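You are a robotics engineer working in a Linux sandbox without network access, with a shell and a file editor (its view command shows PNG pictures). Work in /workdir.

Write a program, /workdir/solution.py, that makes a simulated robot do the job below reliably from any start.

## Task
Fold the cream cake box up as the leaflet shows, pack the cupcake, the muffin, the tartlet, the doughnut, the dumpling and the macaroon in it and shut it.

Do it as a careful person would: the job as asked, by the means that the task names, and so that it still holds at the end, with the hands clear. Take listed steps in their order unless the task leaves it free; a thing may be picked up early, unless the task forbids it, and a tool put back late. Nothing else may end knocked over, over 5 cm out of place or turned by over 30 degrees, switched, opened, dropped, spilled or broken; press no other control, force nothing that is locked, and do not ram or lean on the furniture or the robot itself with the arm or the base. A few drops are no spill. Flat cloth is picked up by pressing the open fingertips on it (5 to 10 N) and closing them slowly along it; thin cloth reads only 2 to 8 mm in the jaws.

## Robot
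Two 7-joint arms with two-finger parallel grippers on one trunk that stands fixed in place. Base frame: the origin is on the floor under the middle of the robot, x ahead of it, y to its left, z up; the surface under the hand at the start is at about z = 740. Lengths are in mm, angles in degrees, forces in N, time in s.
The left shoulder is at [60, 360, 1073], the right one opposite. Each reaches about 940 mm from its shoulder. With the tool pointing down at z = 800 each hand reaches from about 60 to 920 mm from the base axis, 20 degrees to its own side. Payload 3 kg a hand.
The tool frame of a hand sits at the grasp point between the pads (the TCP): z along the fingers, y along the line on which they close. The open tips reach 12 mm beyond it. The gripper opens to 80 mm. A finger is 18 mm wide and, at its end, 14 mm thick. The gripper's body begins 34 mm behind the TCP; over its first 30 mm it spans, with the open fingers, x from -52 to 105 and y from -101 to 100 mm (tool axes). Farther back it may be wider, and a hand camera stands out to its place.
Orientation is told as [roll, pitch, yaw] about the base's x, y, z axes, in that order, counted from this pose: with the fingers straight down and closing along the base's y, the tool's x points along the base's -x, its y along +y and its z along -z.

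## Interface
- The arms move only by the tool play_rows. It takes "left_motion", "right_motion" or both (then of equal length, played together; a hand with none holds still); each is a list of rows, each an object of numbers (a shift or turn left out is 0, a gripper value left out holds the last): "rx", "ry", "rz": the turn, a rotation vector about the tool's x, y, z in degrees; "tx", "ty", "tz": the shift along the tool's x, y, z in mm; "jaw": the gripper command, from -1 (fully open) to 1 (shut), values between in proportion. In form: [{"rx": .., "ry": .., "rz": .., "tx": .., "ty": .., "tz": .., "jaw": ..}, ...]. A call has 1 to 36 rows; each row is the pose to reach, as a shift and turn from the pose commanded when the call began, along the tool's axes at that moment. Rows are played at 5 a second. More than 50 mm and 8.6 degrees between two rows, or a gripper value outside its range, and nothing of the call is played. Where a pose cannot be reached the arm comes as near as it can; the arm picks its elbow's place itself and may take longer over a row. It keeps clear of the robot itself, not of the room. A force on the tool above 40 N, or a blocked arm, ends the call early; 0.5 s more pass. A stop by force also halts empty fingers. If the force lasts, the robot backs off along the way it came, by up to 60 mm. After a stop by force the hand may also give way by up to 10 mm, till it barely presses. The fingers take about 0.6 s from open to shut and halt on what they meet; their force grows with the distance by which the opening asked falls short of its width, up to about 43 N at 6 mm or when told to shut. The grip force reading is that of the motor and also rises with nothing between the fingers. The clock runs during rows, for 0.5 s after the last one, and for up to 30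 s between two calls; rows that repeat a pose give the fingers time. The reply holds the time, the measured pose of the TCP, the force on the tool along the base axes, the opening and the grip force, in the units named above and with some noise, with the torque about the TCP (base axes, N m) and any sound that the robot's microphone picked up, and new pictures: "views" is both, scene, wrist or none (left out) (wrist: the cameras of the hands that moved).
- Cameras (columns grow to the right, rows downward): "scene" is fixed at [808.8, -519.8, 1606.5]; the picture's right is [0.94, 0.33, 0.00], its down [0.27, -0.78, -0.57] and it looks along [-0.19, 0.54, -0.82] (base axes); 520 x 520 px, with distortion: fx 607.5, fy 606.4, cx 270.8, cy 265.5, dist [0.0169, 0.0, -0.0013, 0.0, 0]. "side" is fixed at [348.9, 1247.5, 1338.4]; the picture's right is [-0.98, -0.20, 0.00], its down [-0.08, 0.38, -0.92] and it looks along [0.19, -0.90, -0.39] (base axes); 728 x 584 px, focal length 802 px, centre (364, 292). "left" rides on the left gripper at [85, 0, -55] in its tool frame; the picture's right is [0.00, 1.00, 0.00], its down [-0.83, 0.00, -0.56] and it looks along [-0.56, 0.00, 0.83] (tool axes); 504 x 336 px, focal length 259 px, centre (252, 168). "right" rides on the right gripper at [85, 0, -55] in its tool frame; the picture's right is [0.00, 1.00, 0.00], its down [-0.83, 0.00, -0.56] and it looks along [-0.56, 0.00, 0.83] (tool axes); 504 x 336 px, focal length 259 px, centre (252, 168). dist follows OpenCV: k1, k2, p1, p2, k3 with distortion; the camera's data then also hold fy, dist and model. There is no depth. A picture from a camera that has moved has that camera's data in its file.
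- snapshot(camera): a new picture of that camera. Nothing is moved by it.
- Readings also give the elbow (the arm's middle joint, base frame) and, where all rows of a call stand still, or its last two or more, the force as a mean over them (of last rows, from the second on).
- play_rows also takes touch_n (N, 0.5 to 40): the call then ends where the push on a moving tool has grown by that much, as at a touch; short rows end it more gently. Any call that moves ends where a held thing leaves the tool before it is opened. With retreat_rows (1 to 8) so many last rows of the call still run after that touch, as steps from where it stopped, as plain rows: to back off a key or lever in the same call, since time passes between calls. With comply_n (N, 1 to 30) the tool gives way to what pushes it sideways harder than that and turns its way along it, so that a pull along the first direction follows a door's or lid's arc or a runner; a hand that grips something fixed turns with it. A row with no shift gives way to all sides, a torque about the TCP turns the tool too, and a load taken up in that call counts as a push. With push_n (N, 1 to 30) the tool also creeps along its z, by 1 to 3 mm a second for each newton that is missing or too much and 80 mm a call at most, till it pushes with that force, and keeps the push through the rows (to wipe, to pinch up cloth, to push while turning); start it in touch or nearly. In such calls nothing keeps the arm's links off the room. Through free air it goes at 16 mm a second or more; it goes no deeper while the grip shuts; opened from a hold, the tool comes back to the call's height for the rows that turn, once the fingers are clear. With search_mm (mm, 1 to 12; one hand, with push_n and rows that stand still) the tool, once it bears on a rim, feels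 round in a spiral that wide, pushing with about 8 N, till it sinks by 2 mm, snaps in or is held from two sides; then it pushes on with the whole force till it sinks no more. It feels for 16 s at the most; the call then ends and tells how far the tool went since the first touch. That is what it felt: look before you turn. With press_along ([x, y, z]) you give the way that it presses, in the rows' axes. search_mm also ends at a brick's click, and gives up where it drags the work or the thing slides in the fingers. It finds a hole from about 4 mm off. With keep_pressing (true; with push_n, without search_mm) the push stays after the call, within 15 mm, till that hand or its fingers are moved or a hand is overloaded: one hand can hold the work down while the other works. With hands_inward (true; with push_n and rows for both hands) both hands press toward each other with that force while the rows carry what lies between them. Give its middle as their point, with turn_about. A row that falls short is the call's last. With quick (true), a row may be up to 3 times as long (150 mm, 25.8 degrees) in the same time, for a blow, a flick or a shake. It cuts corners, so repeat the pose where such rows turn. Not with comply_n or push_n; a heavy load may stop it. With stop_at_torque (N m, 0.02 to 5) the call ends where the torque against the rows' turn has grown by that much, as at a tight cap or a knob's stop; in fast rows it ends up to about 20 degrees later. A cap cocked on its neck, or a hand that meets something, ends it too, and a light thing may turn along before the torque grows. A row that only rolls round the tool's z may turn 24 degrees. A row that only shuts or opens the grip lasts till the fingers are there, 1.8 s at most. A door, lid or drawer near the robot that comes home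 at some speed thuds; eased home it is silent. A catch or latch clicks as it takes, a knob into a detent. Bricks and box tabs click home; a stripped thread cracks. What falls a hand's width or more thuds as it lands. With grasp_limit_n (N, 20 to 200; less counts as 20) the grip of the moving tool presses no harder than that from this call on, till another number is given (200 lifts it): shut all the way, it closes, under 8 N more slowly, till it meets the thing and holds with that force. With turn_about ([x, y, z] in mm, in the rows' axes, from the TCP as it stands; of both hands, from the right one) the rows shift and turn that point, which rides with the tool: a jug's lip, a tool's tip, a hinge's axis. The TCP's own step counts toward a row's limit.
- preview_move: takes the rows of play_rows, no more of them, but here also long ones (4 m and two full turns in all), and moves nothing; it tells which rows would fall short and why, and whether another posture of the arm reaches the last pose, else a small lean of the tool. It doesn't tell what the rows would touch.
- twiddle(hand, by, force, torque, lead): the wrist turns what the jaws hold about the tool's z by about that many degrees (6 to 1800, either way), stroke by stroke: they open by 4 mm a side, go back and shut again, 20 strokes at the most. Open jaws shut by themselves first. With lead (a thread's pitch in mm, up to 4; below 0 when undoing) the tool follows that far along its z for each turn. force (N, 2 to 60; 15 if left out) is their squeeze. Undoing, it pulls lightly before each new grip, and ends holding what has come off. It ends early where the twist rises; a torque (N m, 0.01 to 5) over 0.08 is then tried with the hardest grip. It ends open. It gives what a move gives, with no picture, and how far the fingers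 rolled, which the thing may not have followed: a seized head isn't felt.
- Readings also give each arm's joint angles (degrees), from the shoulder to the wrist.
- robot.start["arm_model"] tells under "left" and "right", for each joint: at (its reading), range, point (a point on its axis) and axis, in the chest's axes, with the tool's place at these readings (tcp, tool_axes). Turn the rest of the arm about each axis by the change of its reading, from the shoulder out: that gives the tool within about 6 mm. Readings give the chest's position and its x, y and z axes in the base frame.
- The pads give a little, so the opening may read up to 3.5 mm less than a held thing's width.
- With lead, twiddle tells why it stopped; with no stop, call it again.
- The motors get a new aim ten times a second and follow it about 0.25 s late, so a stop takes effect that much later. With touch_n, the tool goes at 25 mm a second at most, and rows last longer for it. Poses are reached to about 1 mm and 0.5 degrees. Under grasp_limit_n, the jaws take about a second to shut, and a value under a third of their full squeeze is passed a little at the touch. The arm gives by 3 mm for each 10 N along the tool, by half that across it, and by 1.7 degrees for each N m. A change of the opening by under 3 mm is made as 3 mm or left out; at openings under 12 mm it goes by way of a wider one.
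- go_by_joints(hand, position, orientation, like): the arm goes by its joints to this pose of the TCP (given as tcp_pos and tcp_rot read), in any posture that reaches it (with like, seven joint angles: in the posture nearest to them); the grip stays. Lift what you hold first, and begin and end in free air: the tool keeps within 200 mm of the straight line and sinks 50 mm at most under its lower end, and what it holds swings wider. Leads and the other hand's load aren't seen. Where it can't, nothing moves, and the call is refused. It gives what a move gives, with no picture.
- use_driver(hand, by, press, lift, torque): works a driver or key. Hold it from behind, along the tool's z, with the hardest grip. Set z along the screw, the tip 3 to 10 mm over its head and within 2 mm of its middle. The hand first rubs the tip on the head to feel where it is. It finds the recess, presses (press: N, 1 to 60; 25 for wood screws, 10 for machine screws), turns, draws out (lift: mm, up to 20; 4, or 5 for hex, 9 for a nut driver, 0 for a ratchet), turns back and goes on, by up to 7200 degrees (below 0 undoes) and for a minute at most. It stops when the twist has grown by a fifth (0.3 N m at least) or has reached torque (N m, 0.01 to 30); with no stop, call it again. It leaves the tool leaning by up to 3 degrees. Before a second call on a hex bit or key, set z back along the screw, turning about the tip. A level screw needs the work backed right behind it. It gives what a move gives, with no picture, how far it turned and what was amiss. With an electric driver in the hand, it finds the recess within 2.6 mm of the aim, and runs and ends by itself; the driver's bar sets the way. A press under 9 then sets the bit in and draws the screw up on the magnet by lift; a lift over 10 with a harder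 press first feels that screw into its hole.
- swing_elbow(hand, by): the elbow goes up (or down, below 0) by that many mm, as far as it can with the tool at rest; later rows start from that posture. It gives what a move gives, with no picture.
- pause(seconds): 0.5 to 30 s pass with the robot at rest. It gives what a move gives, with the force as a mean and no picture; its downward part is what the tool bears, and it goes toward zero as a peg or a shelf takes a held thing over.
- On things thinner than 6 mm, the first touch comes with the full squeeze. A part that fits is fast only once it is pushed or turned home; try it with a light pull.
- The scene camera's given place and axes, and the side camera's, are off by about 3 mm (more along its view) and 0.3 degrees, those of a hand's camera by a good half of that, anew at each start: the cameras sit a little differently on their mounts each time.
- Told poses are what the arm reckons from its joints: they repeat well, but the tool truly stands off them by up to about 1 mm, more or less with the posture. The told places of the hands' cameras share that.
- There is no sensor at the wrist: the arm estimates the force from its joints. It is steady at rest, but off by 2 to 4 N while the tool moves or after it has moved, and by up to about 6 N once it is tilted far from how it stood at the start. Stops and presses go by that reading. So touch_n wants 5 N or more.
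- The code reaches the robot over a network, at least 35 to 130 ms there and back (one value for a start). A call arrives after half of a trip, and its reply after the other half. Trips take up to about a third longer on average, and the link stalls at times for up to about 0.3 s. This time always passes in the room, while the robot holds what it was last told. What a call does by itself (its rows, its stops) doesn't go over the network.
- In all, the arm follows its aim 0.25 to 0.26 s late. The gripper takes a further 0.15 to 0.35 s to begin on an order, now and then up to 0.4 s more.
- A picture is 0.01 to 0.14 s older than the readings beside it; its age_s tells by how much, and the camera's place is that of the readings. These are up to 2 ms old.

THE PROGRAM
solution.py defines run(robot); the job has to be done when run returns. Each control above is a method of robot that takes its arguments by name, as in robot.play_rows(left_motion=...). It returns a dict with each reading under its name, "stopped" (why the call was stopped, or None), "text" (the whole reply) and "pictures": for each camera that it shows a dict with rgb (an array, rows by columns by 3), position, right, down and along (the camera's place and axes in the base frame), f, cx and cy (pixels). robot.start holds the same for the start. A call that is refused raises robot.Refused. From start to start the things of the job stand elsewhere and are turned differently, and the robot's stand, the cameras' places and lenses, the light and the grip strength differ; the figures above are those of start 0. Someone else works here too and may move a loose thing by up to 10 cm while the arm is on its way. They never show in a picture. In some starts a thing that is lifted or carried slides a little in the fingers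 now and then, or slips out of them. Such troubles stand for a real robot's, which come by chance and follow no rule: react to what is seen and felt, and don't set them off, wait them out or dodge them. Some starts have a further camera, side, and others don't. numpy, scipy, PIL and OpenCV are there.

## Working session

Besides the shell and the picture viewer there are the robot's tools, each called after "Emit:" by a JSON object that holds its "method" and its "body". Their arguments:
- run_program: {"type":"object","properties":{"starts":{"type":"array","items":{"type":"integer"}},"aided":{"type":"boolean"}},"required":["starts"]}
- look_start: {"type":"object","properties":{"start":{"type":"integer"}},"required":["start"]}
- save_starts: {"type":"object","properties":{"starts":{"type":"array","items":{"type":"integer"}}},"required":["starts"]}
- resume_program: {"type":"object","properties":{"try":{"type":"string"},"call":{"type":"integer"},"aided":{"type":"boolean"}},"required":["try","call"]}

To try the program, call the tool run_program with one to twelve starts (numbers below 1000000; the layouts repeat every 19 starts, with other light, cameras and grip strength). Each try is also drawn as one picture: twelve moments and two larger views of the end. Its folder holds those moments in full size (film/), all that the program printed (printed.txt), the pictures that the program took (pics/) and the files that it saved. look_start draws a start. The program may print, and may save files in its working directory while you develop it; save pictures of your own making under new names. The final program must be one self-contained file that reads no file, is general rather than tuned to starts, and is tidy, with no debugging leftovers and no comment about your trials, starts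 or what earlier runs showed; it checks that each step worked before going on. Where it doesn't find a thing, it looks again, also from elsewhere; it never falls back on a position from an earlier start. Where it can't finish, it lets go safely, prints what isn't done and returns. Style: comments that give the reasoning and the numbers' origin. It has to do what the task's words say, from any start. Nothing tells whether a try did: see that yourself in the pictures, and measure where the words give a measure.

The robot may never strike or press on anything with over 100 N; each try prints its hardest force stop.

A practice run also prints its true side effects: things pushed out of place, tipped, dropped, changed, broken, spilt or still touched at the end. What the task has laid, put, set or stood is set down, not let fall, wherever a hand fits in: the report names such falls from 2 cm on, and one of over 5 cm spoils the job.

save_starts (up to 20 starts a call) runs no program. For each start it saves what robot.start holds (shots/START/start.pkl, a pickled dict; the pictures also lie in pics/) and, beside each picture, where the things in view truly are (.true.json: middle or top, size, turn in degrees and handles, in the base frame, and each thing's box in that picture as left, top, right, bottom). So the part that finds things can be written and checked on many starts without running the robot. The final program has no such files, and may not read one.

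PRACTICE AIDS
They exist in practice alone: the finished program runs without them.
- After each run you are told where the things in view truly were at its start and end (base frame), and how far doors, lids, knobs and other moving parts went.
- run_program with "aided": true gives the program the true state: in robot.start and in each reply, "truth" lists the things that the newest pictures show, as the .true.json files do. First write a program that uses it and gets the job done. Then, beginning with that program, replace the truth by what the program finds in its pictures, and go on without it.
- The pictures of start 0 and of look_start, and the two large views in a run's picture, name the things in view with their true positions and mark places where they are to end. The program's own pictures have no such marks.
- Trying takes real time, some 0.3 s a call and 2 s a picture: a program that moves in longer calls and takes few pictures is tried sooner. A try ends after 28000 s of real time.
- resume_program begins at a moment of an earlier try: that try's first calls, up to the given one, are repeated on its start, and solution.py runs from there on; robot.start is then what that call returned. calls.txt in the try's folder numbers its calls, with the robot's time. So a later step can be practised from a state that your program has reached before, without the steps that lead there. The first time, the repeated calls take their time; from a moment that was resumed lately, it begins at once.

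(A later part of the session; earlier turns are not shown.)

```bash
cd /workdir && cat src/c_arm.py
```

```text
# ---------------------------------------------------------------------------- hands and arms
TIP = 12.0             # the fingertips' end along the tool's z
HALF_FINGER = 8.75     # half a finger's width
FINGER = 14.0          # a fingertip's thickness
# The hand as boxes (x, y and z from-to in tool axes): body, plug, camera with its arm, wrist.
BODY = [(-31, 31, -45, 45, -105, -34), (-26, 26, -80, 80, -105, -34), (-20, 20, -102, 102, -110, -34),
        (-52, -28, -22, 22, -77, -42), (72, 110, -16, 16, -80, -47), (30, 75, -7, 7, -95, -65),
        (-44, 44, -44, 44, -230, -105), (-45, 0, 40, 80, -150, -105), (-12, 12, -84, -44, -126, -105)]
# The whole arm as spheres: on the hand (x, y, z, radius), on the forearm, which bulges to one
# side (back from the wrist, sideways, radius), and two at the elbow.
HAND_BALLS = np.array([(0, y, -72, 42) for y in (-72, -25, 25, 72)] + [(90, 0, -63, 28), (0, -45, -10, 28), (0, 45, -10, 28)]
                      + [(0, 0, z, 47) for z in (-140, -175, -210, -245)])
FOREARM_BALLS = np.array([(0, -9, 52), (0, 35, 52), (0, 82, 50), (50, 95, 34), (95, 88, 32), (140, 80, 32),
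                          (180, 50, 44), (220, 0, 56), (275, 0, 56), (330, 0, 56)])
RADII = np.r_[HAND_BALLS[:, 3], FOREARM_BALLS[:, 2], 62, 62]


def hand_boxes(opening, fingers=True):
    """Middles and half sizes of the boxes that make up a hand."""
    boxes = list(BODY)
    for a, b, top, end in ((0, FINGER, -7, TIP), (5, 22, -21, -7), (11, 26, -41, -21)) if fingers else ():
        a, b = a + opening / 2, b + opening / 2
        boxes += [(-9, 9, a, b, top, end), (-9, 9, -b, -a, top, end)]
    boxes = np.array(boxes, float).reshape(-1, 3, 2)
    return boxes.mean(2), np.diff(boxes)[..., 0] / 2


@lru_cache(None)
def hand_skin(opening):
    points = []
    for middle, half in zip(*hand_boxes(opening)):
        grid = np.stack(np.meshgrid(*[np.linspace(-1, 1, int(h / 9) + 2) for h in half]), -1).reshape(-1, 3)
        points.append(middle + grid[(abs(grid) == 1).any(1)] * half)
    return np.vstack(points)


def hand_points(pose):
    return hand_skin(round(pose.w)) @ pose.R.T + pose.p


def hand_gap(pose, points, fingers=True):
    """Least distance from a hand to some points; 60 stands for anything more."""
    local = (points - pose.p) @ pose.R
    local = local[(abs(local - [30, 0, -110]) < [142, 162, 182]).all(1)]
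    if not len(local):
        return 60.0
    middle, half = hand_boxes(pose.w, fingers)
    d = abs(local[:, None] - middle) - half
    return min(60.0, (np.linalg.norm(np.maximum(d, 0), axis=2) + np.minimum(d.max(2), 0)).min())


def lean_and_yaw(R):
    """An orientation as a yaw followed by a lean (a level rotation vector)."""
    axis = np.array([R[1, 2], -R[0, 2], 0])
    lean = unit(axis) * np.arctan2(np.linalg.norm(axis), -R[2, 2])
    return lean, bearing(-(Rotation.from_rotvec(-lean).as_matrix() @ R)[:, 0])


class Arm:
    """One arm's kinematics after robot.start['arm_model'], for many poses at once."""

    def __init__(self, start, hand):
        model = start['arm_model'][hand]
        axes, origin = np.array(start['chest axes']).T, np.array(start['chest position'])
        self.at, self.range = np.radians(model['at']), np.radians(model['range'])
        self.points = np.array(model['point']) @ axes.T + origin
        self.axes = np.array([unit(axes @ a) for a in model['axis']])
        self.tool = Pose(axes @ model['tcp'] + origin, axes @ np.array(model['tool_axes']).T, 80)
        self.shoulder = self.points[0]

    def forward(self, q):
        R, t = np.tile(np.eye(3), (len(q), 1, 1)), np.zeros((len(q), 3))
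        points, axes = [], []
        for i, (point, axis) in enumerate(zip(self.points, self.axes)):
            points.append(R @ point + t)
            axes.append(R @ axis)
            R = R @ Rotation.from_rotvec(np.outer(q[:, i] - self.at[i], axis)).as_matrix()
            t = points[-1] - R @ point
        return R @ self.tool.p + t, R @ self.tool.R, np.stack(points, 1), np.stack(axes, 1)

    def easy_yaw(self, p):
        """The yaw at which the last joint stands in the middle of its range."""
        return bearing(p - self.shoulder) + np.sign(self.axes[6, 2]) * np.degrees(self.range[6].mean())

    def twist(self, pose):
        return wrap(lean_and_yaw(pose.R)[1] - self.easy_yaw(pose.p))

    def yaw(self, pose):
        """A pose's yaw, counted the way round that the last joint can go."""
        return self.easy_yaw(pose.p) + self.twist(pose)

    def carried(self, pose, p):
        """The pose taken to another place without turning the last joint."""
        return Pose(p, turn(UP, bearing(p - self.shoulder) - bearing(pose.p - self.shoulder)) @ pose.R, pose.w)

    def solve(self, poses, joints):
        """For each pose: whether it is in reach with 4 degrees to spare, and the arm's spheres there."""
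        p, R = np.array([pose.p for pose in poses]), np.array([pose.R for pose in poses])
        q = np.tile(np.radians(joints), (len(p), 1))
        tcp, tool, _, _ = self.forward(q[:1])
        now = Pose(tcp[0], tool[0], 0)
        swing = np.radians(bearing((p - self.shoulder).T) - bearing(now.p - self.shoulder))
        q[:, 0] += np.sign(self.axes[0, 2]) * swing
        q[:, 6] += np.sign(self.axes[6, 2]) * (np.radians(np.array([self.yaw(x) for x in poses]) - self.yaw(now)) - swing)
        low, high = (self.range + np.radians([4, -4])).T
        low[3] = np.radians(36)            # the arm is stretched out at 27 degrees
        for _ in range(30):
            tcp, tool, points, axes = self.forward(q)
            error = np.c_[(p - tcp) / 300, Rotation.from_matrix(R @ tool.transpose(0, 2, 1)).as_rotvec()]
            size = np.linalg.norm(error, axis=1)
            J = np.concatenate([np.cross(axes, tcp[:, None] - points) / 300, axes], 2)
            error *= np.minimum(1, 0.3 / (size + 1e-9))[:, None]
            step = J @ np.linalg.solve(J.transpose(0, 2, 1) @ J + 2e-3 * np.eye(6), error[..., None])
            q = np.clip(q + step[..., 0], low, high)
        wrist, elbow = points[:, 5], points[:, 3]
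        back = axes[:, 4] * np.sign((axes[:, 4] * (elbow - wrist)).sum(1))[:, None]
        spheres = ([tcp + tool @ ball[:3] for ball in HAND_BALLS]
                   + [wrist + a * back - b * axes[:, 5] for a, b, _ in FOREARM_BALLS]
                   + [elbow + k * axes[:, 3] for k in (-50, 50)])
        return size < 0.003, np.stack(spheres, 1)

    def give(self, p, force):
        """How far past its true place the tool must be aimed to exert this force (mm per N, as felt)."""
        R = turn(UP, bearing(p - self.shoulder))
        return R @ np.array([[0.3, 0, 0.17], [0, 0.55, 0], [0.17, 0, 0.5]]) @ R.T @ force


def arm_gap(a, b):
    """Least distance between two arms' spheres; leading axes are kept."""
    d = np.linalg.norm(a[..., :, None, :] - b[..., None, :, :], axis=-1)
    d[..., :9, :9] = np.inf                # hand against hand is left to the finer boxes
    return (d - RADII[:, None] - RADII).min((-1, -2))


def told(base, poses):
    """Poses as the robot wants them: shifts and turns from a base pose, in its axes."""
    rows, last = [], np.zeros(3)
    for pose in poses:
        spin = Rotation.from_matrix(base.R.T @ pose.R).as_rotvec(degrees=True)
        last = min((spin, spin - 360 * unit(spin)), key=lambda r: np.linalg.norm(r - last))
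        values = np.r_[(pose.p - base.p) @ base.R, last, np.clip(1 - pose.w / 40, -1, 1)]
        rows.append(dict(zip(('tx', 'ty', 'tz', 'rx', 'ry', 'rz', 'jaw'), values.tolist())))
    return rows


class Motion:
    """Plays poses given in the base frame and keeps track of what is commanded."""

    def __init__(self, robot):
        self.robot = robot
        self.reply = robot.start
        self.arms = {hand: Arm(robot.start, hand) for hand in HANDS}
        self.aim = {hand: self.pose(hand) for hand in HANDS}

    def pose(self, hand):
        R = Rotation.from_euler('xyz', self.reply[hand + '_tcp_rot'], degrees=True).as_matrix() @ DOWNWARD
        return Pose(np.array(self.reply[hand + '_tcp_pos'], float), R, self.reply[hand + '_grip_width'])

    def force(self, hand):
        return np.array(self.reply[hand + '_wrist_force'], float)

    def solve(self, hand, poses):
        return self.arms[hand].solve(poses, self.reply[hand + '_joint angles'])

    def rows(self, hand, way, step=45, start=None, degrees=7):
        """Cuts a way into rows of at most so many mm and degrees."""
        arm, rows, a = self.arms[hand], [], start or self.aim[hand]
        for b in way:
            leans = np.array([lean_and_yaw(x.R)[0] for x in (a, b)])
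            yaws = np.array([arm.yaw(a), arm.yaw(b)])
            angle = np.hypot(np.degrees(np.linalg.norm(leans[1] - leans[0])), yaws[1] - yaws[0])
            n = int(np.ceil(max(np.linalg.norm(b.p - a.p) / step, angle / degrees, 1) - 1e-6))
            for k in np.arange(1, n + 1) / n:
                mix = np.array([1 - k, k])
                R = Rotation.from_rotvec(mix @ leans).as_matrix() @ turn(UP, mix @ yaws) @ DOWNWARD
                rows.append(Pose(a.p + k * (b.p - a.p), R, b.w))
            a = b
        return rows

    def braked(self, hand, rows):
        """Adds rows so that the fingertips slow down to 10 mm/s as they near the table: a blow grows with speed."""
        eased = [self.aim[hand]]
        for pose in rows:
            while True:
                high, low = (hand_points(x)[:, 2].min() - TABLE for x in (eased[-1], pose))
                parts = (high - low) / max(2.05, (high - 6) / 2.5)
                if parts <= 1:
                    break
                eased.append(Pose(eased[-1].p + (pose.p - eased[-1].p) / (parts + 0.05), pose.R, pose.w))
            eased.append(pose)
        return eased[1:]

    def play(self, ways, step=45, **options):
        """Takes one hand or both along their ways. A stop, or a row that falls short, is a setback."""
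        rows = {hand: self.braked(hand, self.rows(hand, way, step)) for hand, way in ways.items()}
        count = max(map(len, rows.values()))
        rows = {hand: poses + [poses[-1]] * (count - len(poses)) for hand, poses in rows.items()}
        for first in range(0, count, 36):
            motion = {hand + '_motion': told(self.aim[hand], poses[first:first + 36]) for hand, poses in rows.items()}
            self.aim.update({hand: poses[first:first + 36][-1] for hand, poses in rows.items()})
            self.take(self.robot.play_rows(**motion, **options), rows)

    def rehearse(self, legs):
        """Asks the robot whether its arms could make these moves, one after the other."""
        states = [dict(self.aim)]
        for hand, way in legs:
            states += [{**states[-1], hand: pose} for pose in self.rows(hand, way, 500, states[-1][hand], 80)]
        motion = {hand + '_motion': told(self.aim[hand], [state[hand] for state in states[1:37]]) for hand in HANDS}
        try:
            return 'short' not in self.robot.preview_move(**motion)['text']
        except self.robot.Refused:
            return False

    def take(self, reply, moved=()):
        self.reply = reply
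        trouble = reply['stopped'] or ('a pose was out of reach' if 'out of reach' in reply['text'] else '')
        if trouble:
            # The robot now holds the poses that it got to; an overload lets both hands go slack.
            for hand in HANDS if 'limit' in trouble else moved:
                self.aim[hand] = self.pose(hand)._replace(w=self.aim[hand].w)
            raise Setback(trouble)

    def move(self, hand, way, step=45, **options):
        self.play({hand: way}, step, **options)

    def wait(self, seconds):
        self.take(self.robot.pause(seconds=seconds))
```

```bash
cd /workdir && cat src/e_plan.py
```

```text
# ---------------------------------------------------------------------------- keeping clear
Option = namedtuple('Option', 'hand poses cost how')    # one way to do a stroke; it begins at poses[0]
ARM_ROOM = 10          # the elbows' places are foreseen only roughly
HAND_ROOM = 14
THING_ROOM = 6
HOVER = 62             # fingertips this high pass over the walls


def upright(yaw, pitch=0):
    """The tool with level jaws; a pitch above 0 raises its camera."""
    return turn(UP, yaw) @ DOWNWARD @ turn([0, 1, 0], pitch)


def tip_at(point, R, opening, across=0.0):
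    """The pose that puts the lowest edge of the fingertips at a point, `across` from their middle."""
    x = -HALF_FINGER * np.sign(np.round(R[2, 0], 2))
    return Pose(point - R @ [x, across, TIP], R, opening)


def at_height(pose, z):
    return shifted(pose, UP * (z - pose.p[2]))


def crossing(a, b):
    """A cost for hands that pass over to each other's side, where they bar each other's way."""
    left, right = (a, b) if a.hand == 'left' else (b, a)
    return max(0, right.poses[0].p[1] - left.poses[0].p[1] + 20) / 25


def roomy(gaps, wanted):
    """Whether a way keeps its distance, or at least comes no nearer than its ends are."""
    return min(gaps) >= min(wanted, gaps[0] - 2, gaps[-1] - 2)


class Planner(Motion):
    """Chooses among poses, and finds ways to them, so that nothing is touched but the work."""

    def __init__(self, robot):
        super().__init__(robot)
        self.box = None
        self.things = np.zeros((0, 3))      # points on whatever else stands on the table

    def standing(self, boxes=None):
        rim = np.vstack([box.rim() for box in boxes or [self.box]])
        return rim[rim[:, 2] > TABLE + 7]

    def effort(self, hand, pose):
        arm = self.arms[hand]
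        return abs(arm.yaw(pose) - arm.yaw(self.aim[hand])) / 200 + np.linalg.norm(pose.p - self.aim[hand].p) / 600

    def in_reach(self, options):
        """The options that are in reach, and their arms' spheres."""
        kept, spheres = [], []
        for hand in HANDS:
            own = [x for x in options if x.hand == hand and abs(self.arms[hand].twist(x.poses[0])) < 150]
            if own:
                ok, arm = self.solve(hand, [pose for option in own for pose in option.poses])
                ok = ok.reshape(len(own), -1).all(1)
                kept += [option._replace(cost=option.cost + self.effort(hand, option.poses[0]))
                         for option, good in zip(own, ok) if good]
                spheres += list(arm.reshape(len(own), -1, *arm.shape[1:])[ok])
        return kept, spheres

    def clear_of_things(self, options, walls):
        kept = []
        for option in options:
            gap = min(hand_gap(pose, self.things) for pose in option.poses)
            if gap > THING_ROOM and min(hand_gap(pose, walls, False) for pose in option.poses) > 1:
                kept.append(option._replace(cost=option.cost + max(0, 20 - gap) / 5))
        return kept

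    def pairs(self, strokes, holds, pair_cost, boxes):
        """Yields strokes and holds, the cheapest first, that get along while the card takes the shapes in `boxes`."""
        walls, rim = self.standing(boxes), boxes[0].rim()
        fixed = rim[(rim[:, 2] > TABLE + 7) & (np.linalg.norm(boxes[-1].rim() - rim, axis=1) < 1)]
        strokes, stroke_arms = self.in_reach(self.clear_of_things(strokes, fixed))
        holds, hold_arms = self.in_reach(holds)
        ranked = []
        for i, stroke in enumerate(strokes):
            others = [j for j, hold in enumerate(holds) if hold.hand != stroke.hand]
            if others:
                gaps = arm_gap(stroke_arms[i][None], np.array([hold_arms[j] for j in others])).min(1)
                ranked += [(stroke.cost + holds[j].cost + pair_cost(stroke, holds[j]) + crossing(stroke, holds[j])
                            + max(0, 60 - gap) / 12, False, i, j) for j, gap in zip(others, gaps) if gap > ARM_ROOM]
        heapq.heapify(ranked)
        skins = {}
        while ranked:
            cost, checked, i, j = heapq.heappop(ranked)
            if checked:
                yield strokes[i], holds[j]
                continue
            if j not in skins:
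                pose = holds[j].poses[0]
                free = (all(hand_gap(shifted(pose, UP * z), walls) > 3 for z in (4, 15, 30, 45))
                        and hand_gap(pose, self.things) > HAND_ROOM)
                skins[j] = hand_points(pose) if free else None
            if skins[j] is not None:
                gap = min(hand_gap(pose, skins[j]) for pose in strokes[i].poses)
                if gap > HAND_ROOM:
                    heapq.heappush(ranked, (cost + max(0, 30 - gap) / 8, True, i, j))

    def route(self, hand, start, goal, other):
        """Rows from pose to pose past the other hand: over the walls, and if need be round the arm's own side."""
        arm, home = self.arms[hand], self.home(hand, start).p
        other_arm, skin = self.solve(OTHER[hand], [other])[1], hand_points(other)
        things = np.vstack([self.things, self.standing()])
        for side, rise in sorted(product((0, 0.3, 0.6, 1), (0, 50, 110, 190)), key=lambda k: 400 * k[0] + k[1]):
            z = max(start.p[2], goal.p[2], TABLE + HOVER + TIP) + rise
            a, b = at_height(start, z), at_height(goal, z)
            way = [a] + [arm.carried(x, x.p + side * (home - x.p) * [1, 1, 0]) for x in (a, b)] + [b, goal]
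            way = [x for x, before in zip(way, [start] + way)
                   if not (np.allclose(x.p, before.p) and np.allclose(x.R, before.R))]
            way = [x._replace(w=start.w) if x is a else x for x in way] or [goal]
            poses = [start] + self.rows(hand, way, 18, start)
            ok, spheres = self.solve(hand, poses)
            if (ok[np.argmax(ok):].all() and roomy(arm_gap(spheres, other_arm), ARM_ROOM)
                    and roomy([hand_gap(pose, skin) for pose in poses], HAND_ROOM + 8)
                    and roomy([hand_gap(pose, things) for pose in poses], THING_ROOM + 6)):
                return way
        return None

    def home(self, hand, like):
        """A place to wait, ahead of the arm's own shoulder and higher than the open lid."""
        arm = self.arms[hand]
        level = like._replace(R=upright(arm.yaw(like) - 0.15 * arm.twist(like)))
        return arm.carried(level, np.array([arm.shoulder[0] + 370, 1.15 * arm.shoulder[1], TABLE + 280]))

    def legs(self, goals, keep=()):
        """Moves, one hand at a time, to the goals; a hand that is not to keep still may step aside first."""
        free = [hand for hand in HANDS if hand not in keep]
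        for aside, order in product([()] + [(hand,) for hand in free] + list(permutations(free, 2)), permutations(goals)):
            at, legs = {hand: self.pose(hand) if hand in keep else self.aim[hand] for hand in HANDS}, []
            for hand, goal in ([(hand, self.home(hand, goals.get(hand, at[hand]))) for hand in aside]
                               + [(hand, goals[hand]) for hand in order]):
                way = self.route(hand, at[hand], goal, at[OTHER[hand]])
                if way is None:
                    break
                at[hand] = goal
                legs.append((hand, way))
            else:
                return legs
        return None

    def follow(self, legs):
        """The arms lag and cut corners, so they dwell after rising and before coming down."""
        for hand, way in legs:
            top = way[-2] if len(way) > 1 else self.aim[hand]
            self.move(hand, way[:-1][:1] + way[:-1] + [top] * 2 + self.rows(hand, way[-1:], 22, top))

    def travel(self, hand, goal, keep=()):
        legs = self.legs({hand: goal}, keep)
        if legs is None:
            raise Setback(f'there is no free way for the {hand} hand')
        self.follow(legs)
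```

```bash
cd /workdir && cat src/f_fold.py; cat dev/harness.py dev/mk.py
```

```text
# ---------------------------------------------------------------------------- folding
PRESS = 20             # N with which one hand pins the card while the other folds
JAW_STEP = 3.2         # the jaws make no smaller moves
SPAN = 76              # opening at which one pad works an edge while the other finger rests behind the crease


def overbend(rest):
    """Creases keep 63 % of the bend beyond their first 7 degrees, if it is held for some seconds."""
    return rest / 0.63 + 7.4


def fork(box, name, spot, heading, flip, bite, sink):
    """An open hand with one pad at a spot on a panel's free edge, `bite` mm of it below that edge.

    The other fingertip stays at its place behind the crease, `sink` mm deep, and keeps the card down
    there. With no sink it rides in the air instead.
    """
    reach = SPAN + FINGER / 2
    edge = box.place(name, [spot], 0)[0]
    line = edge - box.place(PANELS[name].parent, [spot - reach * np.array(cos_sin(heading))], CARD - (sink or 0))[0]
    roll = np.degrees(np.arcsin(unit(line)[2]) - np.arcsin(bite / np.linalg.norm(line)))
    c, s = cos_sin(-3 if sink is None else min(roll, 14))
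    out = unit(line * [1, 1, 0])
    across, down = c * out + s * UP, s * out - c * UP
    opening = SPAN if sink is None else SPAN - JAW_STEP * round((reach - line @ across) / JAW_STEP)
    R = np.column_stack([np.cross(flip * across, down), flip * across, down])
    return Pose(edge + (bite - TIP) * down - opening / 2 * across, R, opening)


def tongs(box, name, along, flip, bite, sink, squeeze=0.0):
    """An open hand astride a crease: one fingertip keeps the card down behind it, `sink` mm deep,
    and the other pad reaches `bite` mm past the panel's free edge."""
    panel, reach = PANELS[name], SPAN + FINGER / 2
    spot = (panel.hinge + panel.length * panel.out + along * np.cross(UP, panel.out))[:2]
    edge = box.place(name, [spot], 0)[0]
    anchor = box.place(panel.parent, [spot - reach * panel.out[:2]], CARD - sink)[0]
    out, ray = box.axes @ panel.out, box.frame(name)[0] @ panel.out
    down = -UP
    for _ in range(4):
        lip = edge + bite * (down if down @ out > -ray @ out else -ray)
        across = unit(lip - anchor)
        down = across[2] * out - (across @ out) * UP
    opening = SPAN - JAW_STEP * round((reach - (lip - anchor) @ across + squeeze) / JAW_STEP)
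    R = np.column_stack([np.cross(flip * across, down), flip * across, down])
    return Pose(lip - TIP * down - (opening + squeeze) / 2 * across, R, opening)


def scoop(box, name, along, pitch, bite):
    """Shut fingers, leaning back by `pitch`, that reach `bite` mm past the edge of the lid on its outer side."""
    panel = PANELS[name]
    R, ray = upright(box.yaw + 90, pitch), box.frame(name)[0] @ panel.out
    edge = box.place(name, [(along, panel.hinge[1] + panel.length)], 0)[0]
    inward = box.frame(name)[0][:, 2]
    lip = edge + bite * (R[:, 2] if R[:, 2] @ inward < 0 else -ray)
    return Pose(lip - R @ [np.copysign(HALF_FINGER, R[:, 0] @ inward), 0, TIP], R, 0)


class Folder(Planner):
    def __init__(self, robot):
        super().__init__(robot)
        self.holder = None

    def holds(self, moving):
        """Ways to pin the card with both fingertips on panels that lie flat and stay so."""
        box, rows = self.box, [-52, -18, 18, 52]
        if 'back wall' not in moving and abs(box.angles['back wall']) < 10:
            rows += [100, 138, 172, 205, 240]
        options = []
        for hand, u, v, yaw, pitch in product(HANDS, (-70, -50, 0, 50, 70), rows, range(0, 360, 30), (-17, 0, 20, 35)):
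            pose = tip_at(box.point(u, v, CARD), upright(box.yaw + yaw, pitch), 0)
            options.append(Option(hand, [pose], 1 + abs(pitch) / 40, (u, v)))
        if self.holder:
            options.append(self.holder._replace(cost=0))
        return options

    def let_go(self):
        if self.holder:
            hand, self.holder = self.holder.hand, None
            here = self.pose(hand)._replace(w=self.aim[hand].w)
            self.move(hand, [here, shifted(here, 8 * UP)], 4)

    def press(self, hold):
        hand, pose = hold.hand, hold.poses[0]
        sink = self.arms[hand].give(pose.p, -PRESS * UP)
        self.move(hand, [shifted(pose, UP * z) for z in (6, 3)] + [shifted(pose, sink * k) for k in np.linspace(0, 1, 7)])
        self.holder = hold
        if self.force(hand)[2] < PRESS / 2:
            raise Setback('the card is not pinned')

    def set_up(self, strokes, moving, pair_cost, holds=None):
        """Pins the card with one hand and brings the other one to the start of the best stroke."""
        boxes = [self.box.bent({name: self.box.angles[name] + k * (angle - self.box.angles[name])
                                for name, angle in moving.items()}) for k in (0, 0.5, 0.75, 1)]
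        for stroke, hold in islice(self.pairs(strokes, holds or self.holds(moving), pair_cost, boxes), 12):
            stays = self.holder is not None and hold.poses is self.holder.poses
            if stays:
                legs = self.legs({stroke.hand: stroke.poses[0]}, keep=[hold.hand])
            else:
                self.let_go()
                legs = self.legs({hold.hand: shifted(hold.poses[0], UP * 12), stroke.hand: stroke.poses[0]})
            # The arms lean toward each other as they work, and the card may shift.
            nearer = 25 * unit(hold.poses[0].p - stroke.poses[-1].p)
            work = [(hold.hand, hold.poses), (stroke.hand, [shifted(pose, nearer) for pose in stroke.poses + stroke.poses[:1]])]
            if legs and self.rehearse(legs + work):
                self.follow(legs)
                if not stays:
                    self.press(hold)
                return stroke
        raise Setback('the hands find no room at the ' + next(iter(moving)))

    def lean_in(self, hand, out, wanted):
        """Both arms are springy, so they lean toward each other until the force is there."""
        for _ in range(3):
            missing = wanted - self.force(hand) @ out
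            if missing < 1.5:
                break
            pushes = {hand: -missing * out, OTHER[hand]: missing * out}
            self.play({h: [shifted(self.aim[h], self.arms[h].give(self.aim[h].p, f) + 0.1 * f)]
                       for h, f in pushes.items()}, 2.5)

    def lift_edge(self, hand, first, stages, out, force, grounded):
        """Presses a pad against an edge and takes it up by friction, for as long as the edge stays on."""
        holder, pinned = OTHER[hand], self.aim[OTHER[hand]]
        beside = shifted(first, 5 * out)
        self.move(hand, [shifted(beside, z * UP) for z in (30, 12, 5, 3, 1.5, 0) + (-1,) * grounded])
        # Where the table has stopped the hand, that height is the true one.
        level = UP * (self.pose(hand).p[2] - beside.p[2] - 0.5) * grounded
        bias = self.force(hand) @ out
        self.move(hand, [shifted(first, level - 2.5 * out)], 2)
        for way in stages:
            self.lean_in(hand, out, force + bias)
            offset = self.aim[hand].p - first.p
            self.move(hand, [shifted(pose, offset) for pose in way[:7]])
            self.debug(hand)
            if way[7:]: self.move(hand, [shifted(pose, offset) for pose in way[7:]]); self.debug(hand)
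            first = way[-1]
            if self.force(hand) @ out - bias < force / 3 - 1:
                break
        self.wait(2)
        self.play({holder: [pinned], hand: [shifted(first, 12 * out)]}, 4)

    def pry(self, name, spots, moving, force):
        """Gets the edge of a panel up, which bends the creases in `moving` to those angles."""
        def pose_at(how, k, bite):
            box = self.box.bent({n: np.interp(k, (0, 1 if angle else 0.4), (self.box.angles[n], angle))
                                 for n, angle in moving.items()})
            return fork(box, name, *how, bite, min(10 * k, 2.5) if name == next(iter(moving)) else None)

        def bite_at(spot):
            height = self.box.place(name, [spot], 0)[0, 2] - TABLE
            return min(height - 1, 12) if height > 3 else 0

        strokes = []
        for hand, (spot, heading), flip in product(HANDS, spots, (1, -1)):
            how = spot, heading, flip
            start = shifted(pose_at(how, 0, bite_at(spot)), 5 * self.box.heading(heading))
            strokes.append(Option(hand, [shifted(start, HOVER * UP), start, pose_at(how, 1, bite_at(spot))], 0, how))

        def pair_cost(stroke, hold):
            # The push has to aim at the holding hand, or the card swivels.
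            return (np.cross(self.box.heading(stroke.how[1]), hold.poses[0].p - stroke.poses[1].p)[2] / 20) ** 2

        hand, poses, _, how = self.set_up(strokes, moving, pair_cost)
        self.see(hand)
        bite = bite_at(how[0])
        stages = [[pose_at(how, k, bite) for k in stage]
                  for stage in (np.linspace(0.04, 0.2, 5), np.linspace(0.25, 0.4, 4), np.linspace(0.44, 1, 14))]
        self.lift_edge(hand, pose_at(how, 0, bite), stages, self.box.heading(how[1]), force, bite == 0)
        self.move(hand, [at_height(poses[0], max(poses[0].p[2], self.aim[hand].p[2]))])
        self.debug(hand)

    def ear_pose(self, name, R, angle, clear=0.0):
        """Shut fingertips low against an ear's outer face, 38 mm from its crease."""
        middle, out, inward = self.box.crease(name)
        c, s = cos_sin(angle)
        inward = unit(inward * [1, 1, 0])
        ray, face = c * out + s * inward, s * out - c * inward
        u, v, _ = self.box.local(middle)
        corners = np.array(list(product((-HALF_FINGER, HALF_FINGER), (-FINGER, FINGER), (0,)))) @ R.T
        point = self.box.point(np.sign(u) * 101, v, np.interp(angle, (25, 100, 145), (7, 26, 17))) + 38 * ray + ((corners @ face).max() + CARD / 2 + clear) * face
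        return Pose(point - TIP * R[:, 2] - corners[:, 2].min() * UP, R, 0)

    def fold_ear(self, name):
        peak = overbend(86)
        inward = unit(self.box.crease(name)[2] * [1, 1, 0])
        strokes = []
        for hand, yaw, lean in product(HANDS, range(0, 360, 30), (6, 12, 18)):
            # The tips lead: a push higher up would tip the side inward and dig the ear's end into the card.
            R = turn(np.cross(inward, UP), lean) @ upright(self.box.yaw + yaw)
            start = self.ear_pose(name, R, 0, 14)
            poses = [at_height(start, TABLE + HOVER + TIP), start, self.ear_pose(name, R, 70), self.ear_pose(name, R, peak)]
            strokes.append(Option(hand, poses, abs(lean - 14) / 8 + 3 * abs(R[:, 1] @ inward), R))
        stroke = self.set_up(strokes, {name: peak}, lambda a, b: np.linalg.norm(a.poses[1].p - b.poses[0].p) / 300)
        hand, R = stroke.hand, stroke.how
        self.see(hand)
        self.move(hand, [self.ear_pose(name, R, 0, 14)], 20)
        self.move(hand, [self.ear_pose(name, R, a) for a in np.linspace(0, 75, 7)], 14)
        self.see(hand)
        self.move(hand, [self.ear_pose(name, R, a) for a in np.linspace(85, 105, 3)], 14)
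        self.see(hand)
        self.move(hand, [self.ear_pose(name, R, a) for a in np.linspace(115, peak, 3)], 14)
        back = self.ear_pose(name, R, 70, 4)
        way = [self.ear_pose(name, R, 105), back, at_height(back, TABLE + HOVER + TIP)]
        self.see(hand)
        self.wait(4)
        self.move(hand, way, 20)
        self.see(hand)

# ---- dev harness
import pickle, time
np.set_printoptions(suppress=True, linewidth=200, precision=1)
def truth_list(r):
    t=r.get('truth'); return t if isinstance(t,list) else t['things']
class Dev(Folder):
    quiet=False; cams=()
    def __init__(s,robot):
        if 'arm_model' not in robot.start: robot.start['arm_model']=STATE['arm_model']
        super().__init__(robot); s.marks=[]; s.food={}; s.t0=time.time()
        if STATE:
            s.aim={h:Pose(*p) for h,p in STATE['aim'].items()}; s.box=Box(*STATE['box']); s.food=STATE['food']; s.mkthings()
            h=STATE['holder']; s.holder=h and Option(h[0],[Pose(*h[1])],0,h[2])
            for k in HANDS:
                if np.linalg.norm(s.force(k))<5 and np.linalg.norm(s.aim[k].p-s.pose(k).p)>3: s.aim[k]=s.pose(k)._replace(w=s.aim[k].w); print('resync',k)
    def mkthings(s):
        a=np.radians(np.arange(0,360,20))
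        s.things=np.vstack([np.c_[c[0]+23*np.cos(a),c[1]+23*np.sin(a),a*0+z] for c in s.food.values() for z in(752,770)]+[np.zeros((0,3))])
    def mark(s,name):
        h=s.holder
        s.marks.append(dict(name=name,t=s.reply['time_s'],aim={k:tuple(v) for k,v in s.aim.items()},box=(*s.box.origin[:2],s.box.yaw,s.box.angles),food=s.food,holder=h and (h.hand,tuple(h.poses[0]),h.how),arm_model=s.robot.start['arm_model']))
        pickle.dump(s.marks,open('marks.pkl','wb')); print('#',name,s.reply['time_s'],'real',round(time.time()-s.t0))
    def see(s,cam='scene',quiet=False):
        L=truth_list(s.robot.snapshot(camera=cam))
        T={t['name'][15:]:t for t in L if t['name'].startswith('cream')}
        for t in L:
            if t['name'] in('cupcake','muffin','tartlet','doughnut','dumpling','macaroon'): s.food[t['name']]=t['centre']
        s.mkthings()
        A=dict(s.box.angles) if s.box else dict.fromkeys(PANELS,0.0)
        new={k:v['now'] for k,v in T.items() if 'now' in v}; ch={k:v for k,v in new.items() if abs(v-A[k])>0.5}; A.update(new)
        if '' in T: s.box=Box(*T['']['centre'][:2],T['']['yaw'],A)
        else: s.box=s.box.bent(A)
        if not s.quiet: print('   SEE',cam,ch,[T['']['centre'],T['']['yaw'],T['']['tilt']] if '' in T else None,len(T))
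        s.T=T; return T
    def play(s,rows,step=45,**k):
        try: super().play(rows,step,**k)
        finally:
            for h in rows:
                p=s.pose(h); F=s.force(h); JOINTS.append((h,tuple(p),s.reply[h+'_joint angles'],F,tuple(s.aim[h]),s.reply[h+'_torque']))
                if not s.quiet and np.linalg.norm(F)>4.5: print(' ',h[0],s.reply['time_s'],s.box.local(p.p),'e',(p.p-rows[h][-1].p)@s.box.axes,'F',F@s.box.axes,'w',p.w,'| oF',s.force(OTHER[h])@s.box.axes)
            ex=[l for l in s.reply['text'].split('\n') if l and not l.startswith(('time_s','left_','right_','chest','stops so','left joints','right joints'))]
            if ex and 'held thing' not in str(ex): print('  TXT',str(ex)[:130])
            pickle.dump(JOINTS,open('joints.pkl','wb'))
    watch=('back wall','lid','lid flap','left lid wing','right lid wing')
    def debug(d,h,tag=''):
        q,d.quiet=d.quiet,True; N=set(d.see('side' if 'side' in d.cams else 'scene'))|set(d.see(h)); d.quiet=q; A=d.box.angles
        print(tag,[A[k] if k in N else None for k in d.watch],'F',d.force(h)@d.box.axes,'w',d.pose(h).w,d.reply[h+'_grip_force'],'box',d.box.origin[:2],d.box.yaw)
    def rehearse(s,legs):
        ok=super().rehearse(legs)
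        if not ok: print('  (rehearsal failed)')
        return ok
    def set_up(s,*a):
        t=time.process_time(); c=super().set_up(*a)
        d=lambda o:(o.hand,round(s.arms[o.hand].yaw(o.poses[0])-s.box.yaw),round(np.degrees(np.arcsin(o.poses[0].R[2,0]))))
        print('  PAIR',d(c),[x for x in c.how if np.isscalar(x)],'hold',d(s.holder),s.holder.how,round(time.process_time()-t,1),'s')
        b=s.box; q,s.quiet=s.quiet,True; s.see(); s.quiet=q
        if np.linalg.norm(b.origin-s.box.origin)>3: print('  !! box shifted in set-up',s.box.origin-b.origin)
        return c
JOINTS=[]
# mk.py experiment [run_folder mark]  -> builds solution.py (dev version); prints call number for resume
import sys,glob,pickle,base64,os
src=''.join(open(f).read() for f in sorted(glob.glob('/workdir/src/[a-y]_*.py')))
st=None
if len(sys.argv)>2:
    d=glob.glob(f'/workdir/runs/{sys.argv[2]}*')[0]
    st=[m for m in pickle.load(open(d+'/marks.pkl','rb')) if m['name']==sys.argv[3]][-1]
    n=[l.split()[0] for l in open(d+'/calls.txt') if l.split()[0].isdigit() and float(l.split()[1])<=st['t']+0.051 and 'snapshot' not in l]
    print('resume',os.path.basename(d),'call',n[-1])
s='\nimport pickle,base64\nSTATE=pickle.loads(base64.b64decode(%r))\n'%base64.b64encode(pickle.dumps(st))
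open('/workdir/solution.py','w').write(src+s+open('/workdir/dev/harness.py').read()+open(f'/workdir/dev/{sys.argv[1]}.py').read())
```

```bash
cd /workdir && for f in x15 x11 x6 x7 x20 x21; do echo "=== $f"; cat dev/$f.py; done
```

```text
=== x15
def tong(d,name,places,peak):
    def P(how,a,lean=0):
        b=d.box.bent({name:a,'back wall':0,'lid':0})
        sq=np.interp(a,(a0,a0+15,90),(0,7,4))
        return tongs(b,name,*how,10,5,sq)
    a0=d.box.angles[name]
    def S(how):
        p=P(how,a0); out=d.box.axes@PANELS[name].out
        return Pose(p.p+4*out,p.R,min(80,p.w+8))
    strokes=[Option(h,[shifted(S(how),UP*60),S(how),P(how,115),P(how,peak)],0,how) for h in HANDS for how in product(places,(1,-1))]
    h,poses,_,how=d.set_up(strokes,{name:peak,'back wall':0},lambda a,b:abs(b.how[0])/40+abs(b.how[1])/60)
    d.debug(h)
    d.move(h,[S(how)],15)
    ways=[[P(how,a) for a in G] for G in(np.linspace(a0,60,6),range(65,91,5),range(95,126,5),np.linspace(130,peak,6))]
    out=[shifted(ways[-1][-1],UP*z) for z in(3,8,16,30,55)]
    for w in ways:
        d.move(h,w); d.debug(h)
    d.wait(4); d.move(h,out); d.debug(h); d.mark(name)
def run(robot):
    d=Dev(robot); d.cams=('side',); d.see('right'); d.quiet=True; flat={'back wall':0,'lid':0}
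    tong(d,'left lid wing',(-25,),162)
    d.pry('lid flap',[((u,298),90) for u in(-50,0,50)],{'lid flap':75,**flat},14); d.mark('flap')
    tong(d,'lid flap',(0,),162)
=== x11
def st(d,h,tag=''):
    d.see(); d.see(OTHER[h]); d.see(h); A=d.box.angles
    print(tag,[A[k] for k in('back wall','lid','lid flap','left lid wing','right lid wing')],'F',d.force(h)@d.box.axes,'w',d.pose(h).w,d.reply[h+'_grip_force'],'box',d.box.origin[:2],d.box.yaw)
def raise_lid(d):
    L=221.5; name='back wall'
    strokes=[]
    for hand,along,flip in product(HANDS,(-52,-18,18,52),(1,-1)):
        e=Edge(d.box,name,L,along,flip,0)
        strokes.append(Option(hand,[e.at(L+5,HOVER),e.at(L+5,0),e.rising(42)],0,(along,flip,0)))
    s=d.set_up(strokes,{name:40},lambda a,b:abs(b.how[0]+a.how[0])/30); h=s.hand
    d.see(h); e=Edge(d.box,name,L,*s.how); roll=-2; out=e.out
    d.play({h:[e.at(L+4,z,roll) for z in (35,12,5,3,1.5,0,-1)]})
    g=d.pose(h).p[2]-e.at(L,0,roll).p[2]; F0=d.force(h)@out
    d.move(h,[e.at(L-2.5,g-0.5,roll)],2)
    for _ in range(3):
        miss=6-(d.force(h)@out-F0)
        if miss<1.5: break
        d.move(h,[shifted(d.aim[h],-0.8*miss*out)],2)
    lean=-(d.aim[h].p-e.at(L,0,roll).p)@out; print('lean',lean,'g',g)
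    def up(a,k): return shifted(e.pad(e.hinge+(L-k)*e.ray(a)+CARD/2*e.ray(a-90),roll),UP*(g-0.5))
    for G in ((1,2.5,5,9),(14,20),(26,32),(37,42)):
        d.move(h,[up(a,lean+min(a/20,1.5)) for a in G]); st(d,h,G[-1])
    d.wait(4)
    d.move(h,[up(a,lean+1.5) for a in (37,32,27)]+[up(24,-6),up(24,-20)]); st(d,h,'rest'); d.mark('lid hover')
def run(robot):
    d=Dev(robot); d.see('right'); d.quiet=True
    raise_lid(d)
=== x6
def run(robot):
    d=Dev(robot); d.see('right')
    ev=d.box.axes[:,1]; W=28
    def back(R,p,w=W): return Pose(p-TIP*R[:,2]-(w/2+FINGER)*R[:,1]*np.sign(R[:,1]@ev),R,w)
    def pose(R,u,a,t,i,clear=0):
        b=d.box.bent({'front wall':a,'wall top':t,'inner wall':i})
        if a+t+i<90: p=b.place('inner wall',np.array([[u,-166.]]),0)[0]+7*R[:,2]
        else: p=b.place('inner wall',np.array([[u,-159.]]),0)[0]
        return back(R,p-clear*ev)
    strokes=[]
    for hand,u,yaw,pitch in product(HANDS,(-10,0,10),(0,180),(0,)):
        R=upright(d.box.yaw+yaw,pitch)
        p=pose(R,u,12,8,1,8)
        strokes.append(Option(hand,[at_height(p,TABLE+74),p,pose(R,u,60,60,10),at_height(pose(R,u,88,82,10),TABLE+25)],abs(u)/40,(u,R)))
    s=d.set_up(strokes,{'front wall':90},lambda a,b:abs(b.how[0]-a.how[0])/30+b.how[1]/100); h=s.hand; u,R=s.how
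    d.see(h); d.mark('ready')
    d.move(h,[pose(R,u,12.5,8,1,8)],20)
    for way in (((12.5,8,1),(15,14,6),(18,24,11),(20,38,13),(24,52,13),(28,66,12)),((40,64,10),(52,62,9),(64,60,8)),((74,60,8),(82,62,8)),((86,72,9),(88,82,10))):
        d.move(h,[pose(R,u,*x) for x in way],14); d.see(h); d.see('scene')
    d.mark('level')
    c=d.box.point(u,-78.5+W/2,0)
    for z in (40,34,28,21,14):
        d.move(h,[Pose(c+UP*(z+TIP),R,W)],3); d.see(h)
    d.mark('wiped')
    for w in (20,13,6):
        c=d.box.point(u,-78+max(w,9.5)/2,14+TIP)
        d.move(h,[Pose(c,R,w)]*3,3); d.see(h)
    d.mark('pinched')
    d.move(h,[Pose(c,R,26)]*4,3); d.see(h)
    d.move(h,[Pose(c+UP*80,R,26)],20); d.see(h); d.see('scene'); d.mark('rolled')
=== x7
def run(robot):
    d=Dev(robot); d.see('right'); h='right'; d.quiet=True
    P=d.aim[h]; eu=d.box.axes[:,0]
    def go(dz,w,n=2,yaw=0,roll=0,dv=0,k=1):
        p=Pose(P.p+UP*dz+dv*d.box.axes[:,1],turn(UP,yaw)@turn(eu,roll)@P.R,w); a=d.aim[h]
        rows=d.rows(h,[p],2)
        if k>1:
            rv=Rotation.from_matrix(p.R@a.R.T).as_rotvec()
            rows=[Pose(a.p+(p.p-a.p)*s,Rotation.from_rotvec(rv*s).as_matrix()@a.R,w) for s in np.arange(1,k+1)/k]
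        d.play({h:rows+[p]*n}); T=d.see(h)
        A=d.box.angles; a,t,i=[A[k] for k in('front wall','wall top','inner wall')]
        print((dz,w,yaw,roll),'w',d.reply['right_grip_width'],d.reply['right_grip_force'],'F',d.force(h)@d.box.axes,a,t,i,'tab',np.round(d.box.local(d.box.place('inner wall',np.array([[50,-170.3]]))[0]),2).tolist())
        return t>82
    (go(0,6.6,4) or go(-6,6.6) or go(-6,9.7,4) or go(-6,9.7,yaw=9,k=10) or go(-6,9.7,k=10) or go(-6,0,4) or go(-6,0,roll=-5,dv=2,k=6) or go(-6,0,roll=5,dv=-2,k=10)
     or go(-6,0,yaw=12,k=12) or go(0,0))
    d.mark('pinched')
    go(0,d.aim[h].w); go(0,26,4)
    d.move(h,[shifted(d.aim[h],UP*80)],20); d.see(h); d.see('scene'); d.mark('rolled')
=== x20
def astride(box,flip):
    slope=180-box.angles['back wall']-box.angles['lid']; roll=min(36,slope+14)
    c,s=cos_sin(roll); ev=box.heading(90)
    across,down=s*UP-c*ev,-s*ev-c*UP
    R=np.column_stack([np.cross(flip*across,down),flip*across,down])
    spot=box.place('lid',[(0,119.7+62)],-FINGER/2*abs(cos_sin(slope-roll)[1]))[0]
    return Pose(spot-TIP*down-(32+FINGER/2)*across,R,64)
def run(robot):
    d=Dev(robot); d.cams=('side',); d.see('right'); d.quiet=True; ev=d.box.heading(90)
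    S=lambda b,l,bite,along=0: scoop(d.box.bent({'back wall':b,'lid':l}),'lid',along,45,bite)
    d.move('left',[S(85,35,20),S(70,30,20),S(50,25,20),S(40,20,20)],30); d.debug('left'); d.box=d.box.bent({'back wall':52})
    Q=lambda b,l,flip: astride(d.box.bent({'back wall':b,'lid':l}),flip)
    strokes=[Option('left',[shifted(Q(52,26,f),70*ev),Q(70,40,f),Q(90,74,f)],0,(f,)) for f in(1,-1)]
    h,poses,_,(f,)=d.set_up(strokes,{'back wall':88,'lid':25},lambda a,b:0,[d.holder])
    R=upright(d.box.yaw+90,-40); stop=Pose(d.box.point(0,-79,39)-R@[-HALF_FINGER,0,TIP],R,70)
    d.let_go(); d.move('right',[shifted(stop,-20*ev+25*UP),shifted(stop,-12*ev),shifted(stop,-12*ev),stop],10)
    d.move(h,[shifted(Q(52,26,f),45*ev),Q(65,35,f),Q(80,40,f),Q(90,42,f),Q(90,50,f),Q(90,57,f)],12); d.debug('right'); d.mark('half')
    d.move('right',[shifted(d.aim['right'],-40*ev)],20); d.debug('right')
    assert d.box.origin[1]>110
    b0=d.box
    d.move(h,[Q(90,l,f) for l in(66,70,75)],6); d.debug('right'); d.mark('ajar')
    R=upright(d.box.yaw+90,-10)
    horn=lambda v: Pose(d.box.point(0,v,50)-R@[-HALF_FINGER,0,TIP],R,0)
    d.move('right',[horn(-110)],20); d.move('right',[horn(-80)],4); d.debug('right'); d.move('right',[horn(-66)],3); d.debug('right')
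    def gap():
        a,b=d.pose('left'),d.pose('right')
        return ((a.p+a.R@[0,-f*a.w/2,TIP])-(b.p+b.R@[-HALF_FINGER,0,TIP]))@ev
    for _ in range(3):
        g=gap(); print('gap',g,d.force('left')@d.box.axes)
        if g<144.5: break
        d.move('right',[shifted(d.aim['right'],(g-143.3)*ev)],3); d.debug('right')
    d.box=b0; W=[Q(90,l,f) for l in(80,85,88,93,95)]
    for w in W[:3]: d.move(h,[w],3); d.debug('right'); print(d.force('left')@d.box.axes)
    d.move('right',[shifted(d.aim['right'],-60*ev)._replace(R=upright(d.box.yaw+90,-25))],15); d.debug('right'); d.mark('tucked')
    d.move(h,W[3:],2); d.debug('right'); print(d.force('left')@d.box.axes); d.wait(5)
    d.move(h,[shifted(d.aim[h],UP*60+20*ev)],5); d.debug('right'); d.mark('shut')
    for _ in range(3): d.wait(15); d.debug('right')
=== x21
def run(robot):
    d=Dev(robot); d.see(); d.quiet=True; h='right'
    def mv(*a):
        s=''
        try: d.move(*a)
        except Setback as e: s='!'
        return f"{d.pose(h).w}/{d.reply[h+'_grip_force']}{s}"
    for (name,c),W in zip(list(d.food.items()),((39,),(39,),(36,),(36,),(43,39.5,36),(43,39.5,36,32.5))):
        R=upright(-45); P=lambda z,w: Pose(np.array([c[0],c[1],TABLE+z+TIP]),R,w)
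        mv(h,[P(60,60)]*3)
        mv(h,[P(9,54)]*3,15); log=[]
        for w in W:
            log+=[mv(h,[P(9,w)]),mv(h,[P(9,w)]*5),'|']
        log+=[mv(h,[P(22,w)]*3,5)]; d.wait(3); L=truth_list(robot.snapshot(camera=h))
        print(name,W,*log,(d.pose(h).w,d.reply[h+'_grip_force']),c[2],[(t['centre'][2],t['size']) for t in L if t['name']==name])
        mv(h,[P(9,w)]*2,5); mv(h,[P(9,58)]*4); mv(h,[P(60,58)],25); d.see(h)
```

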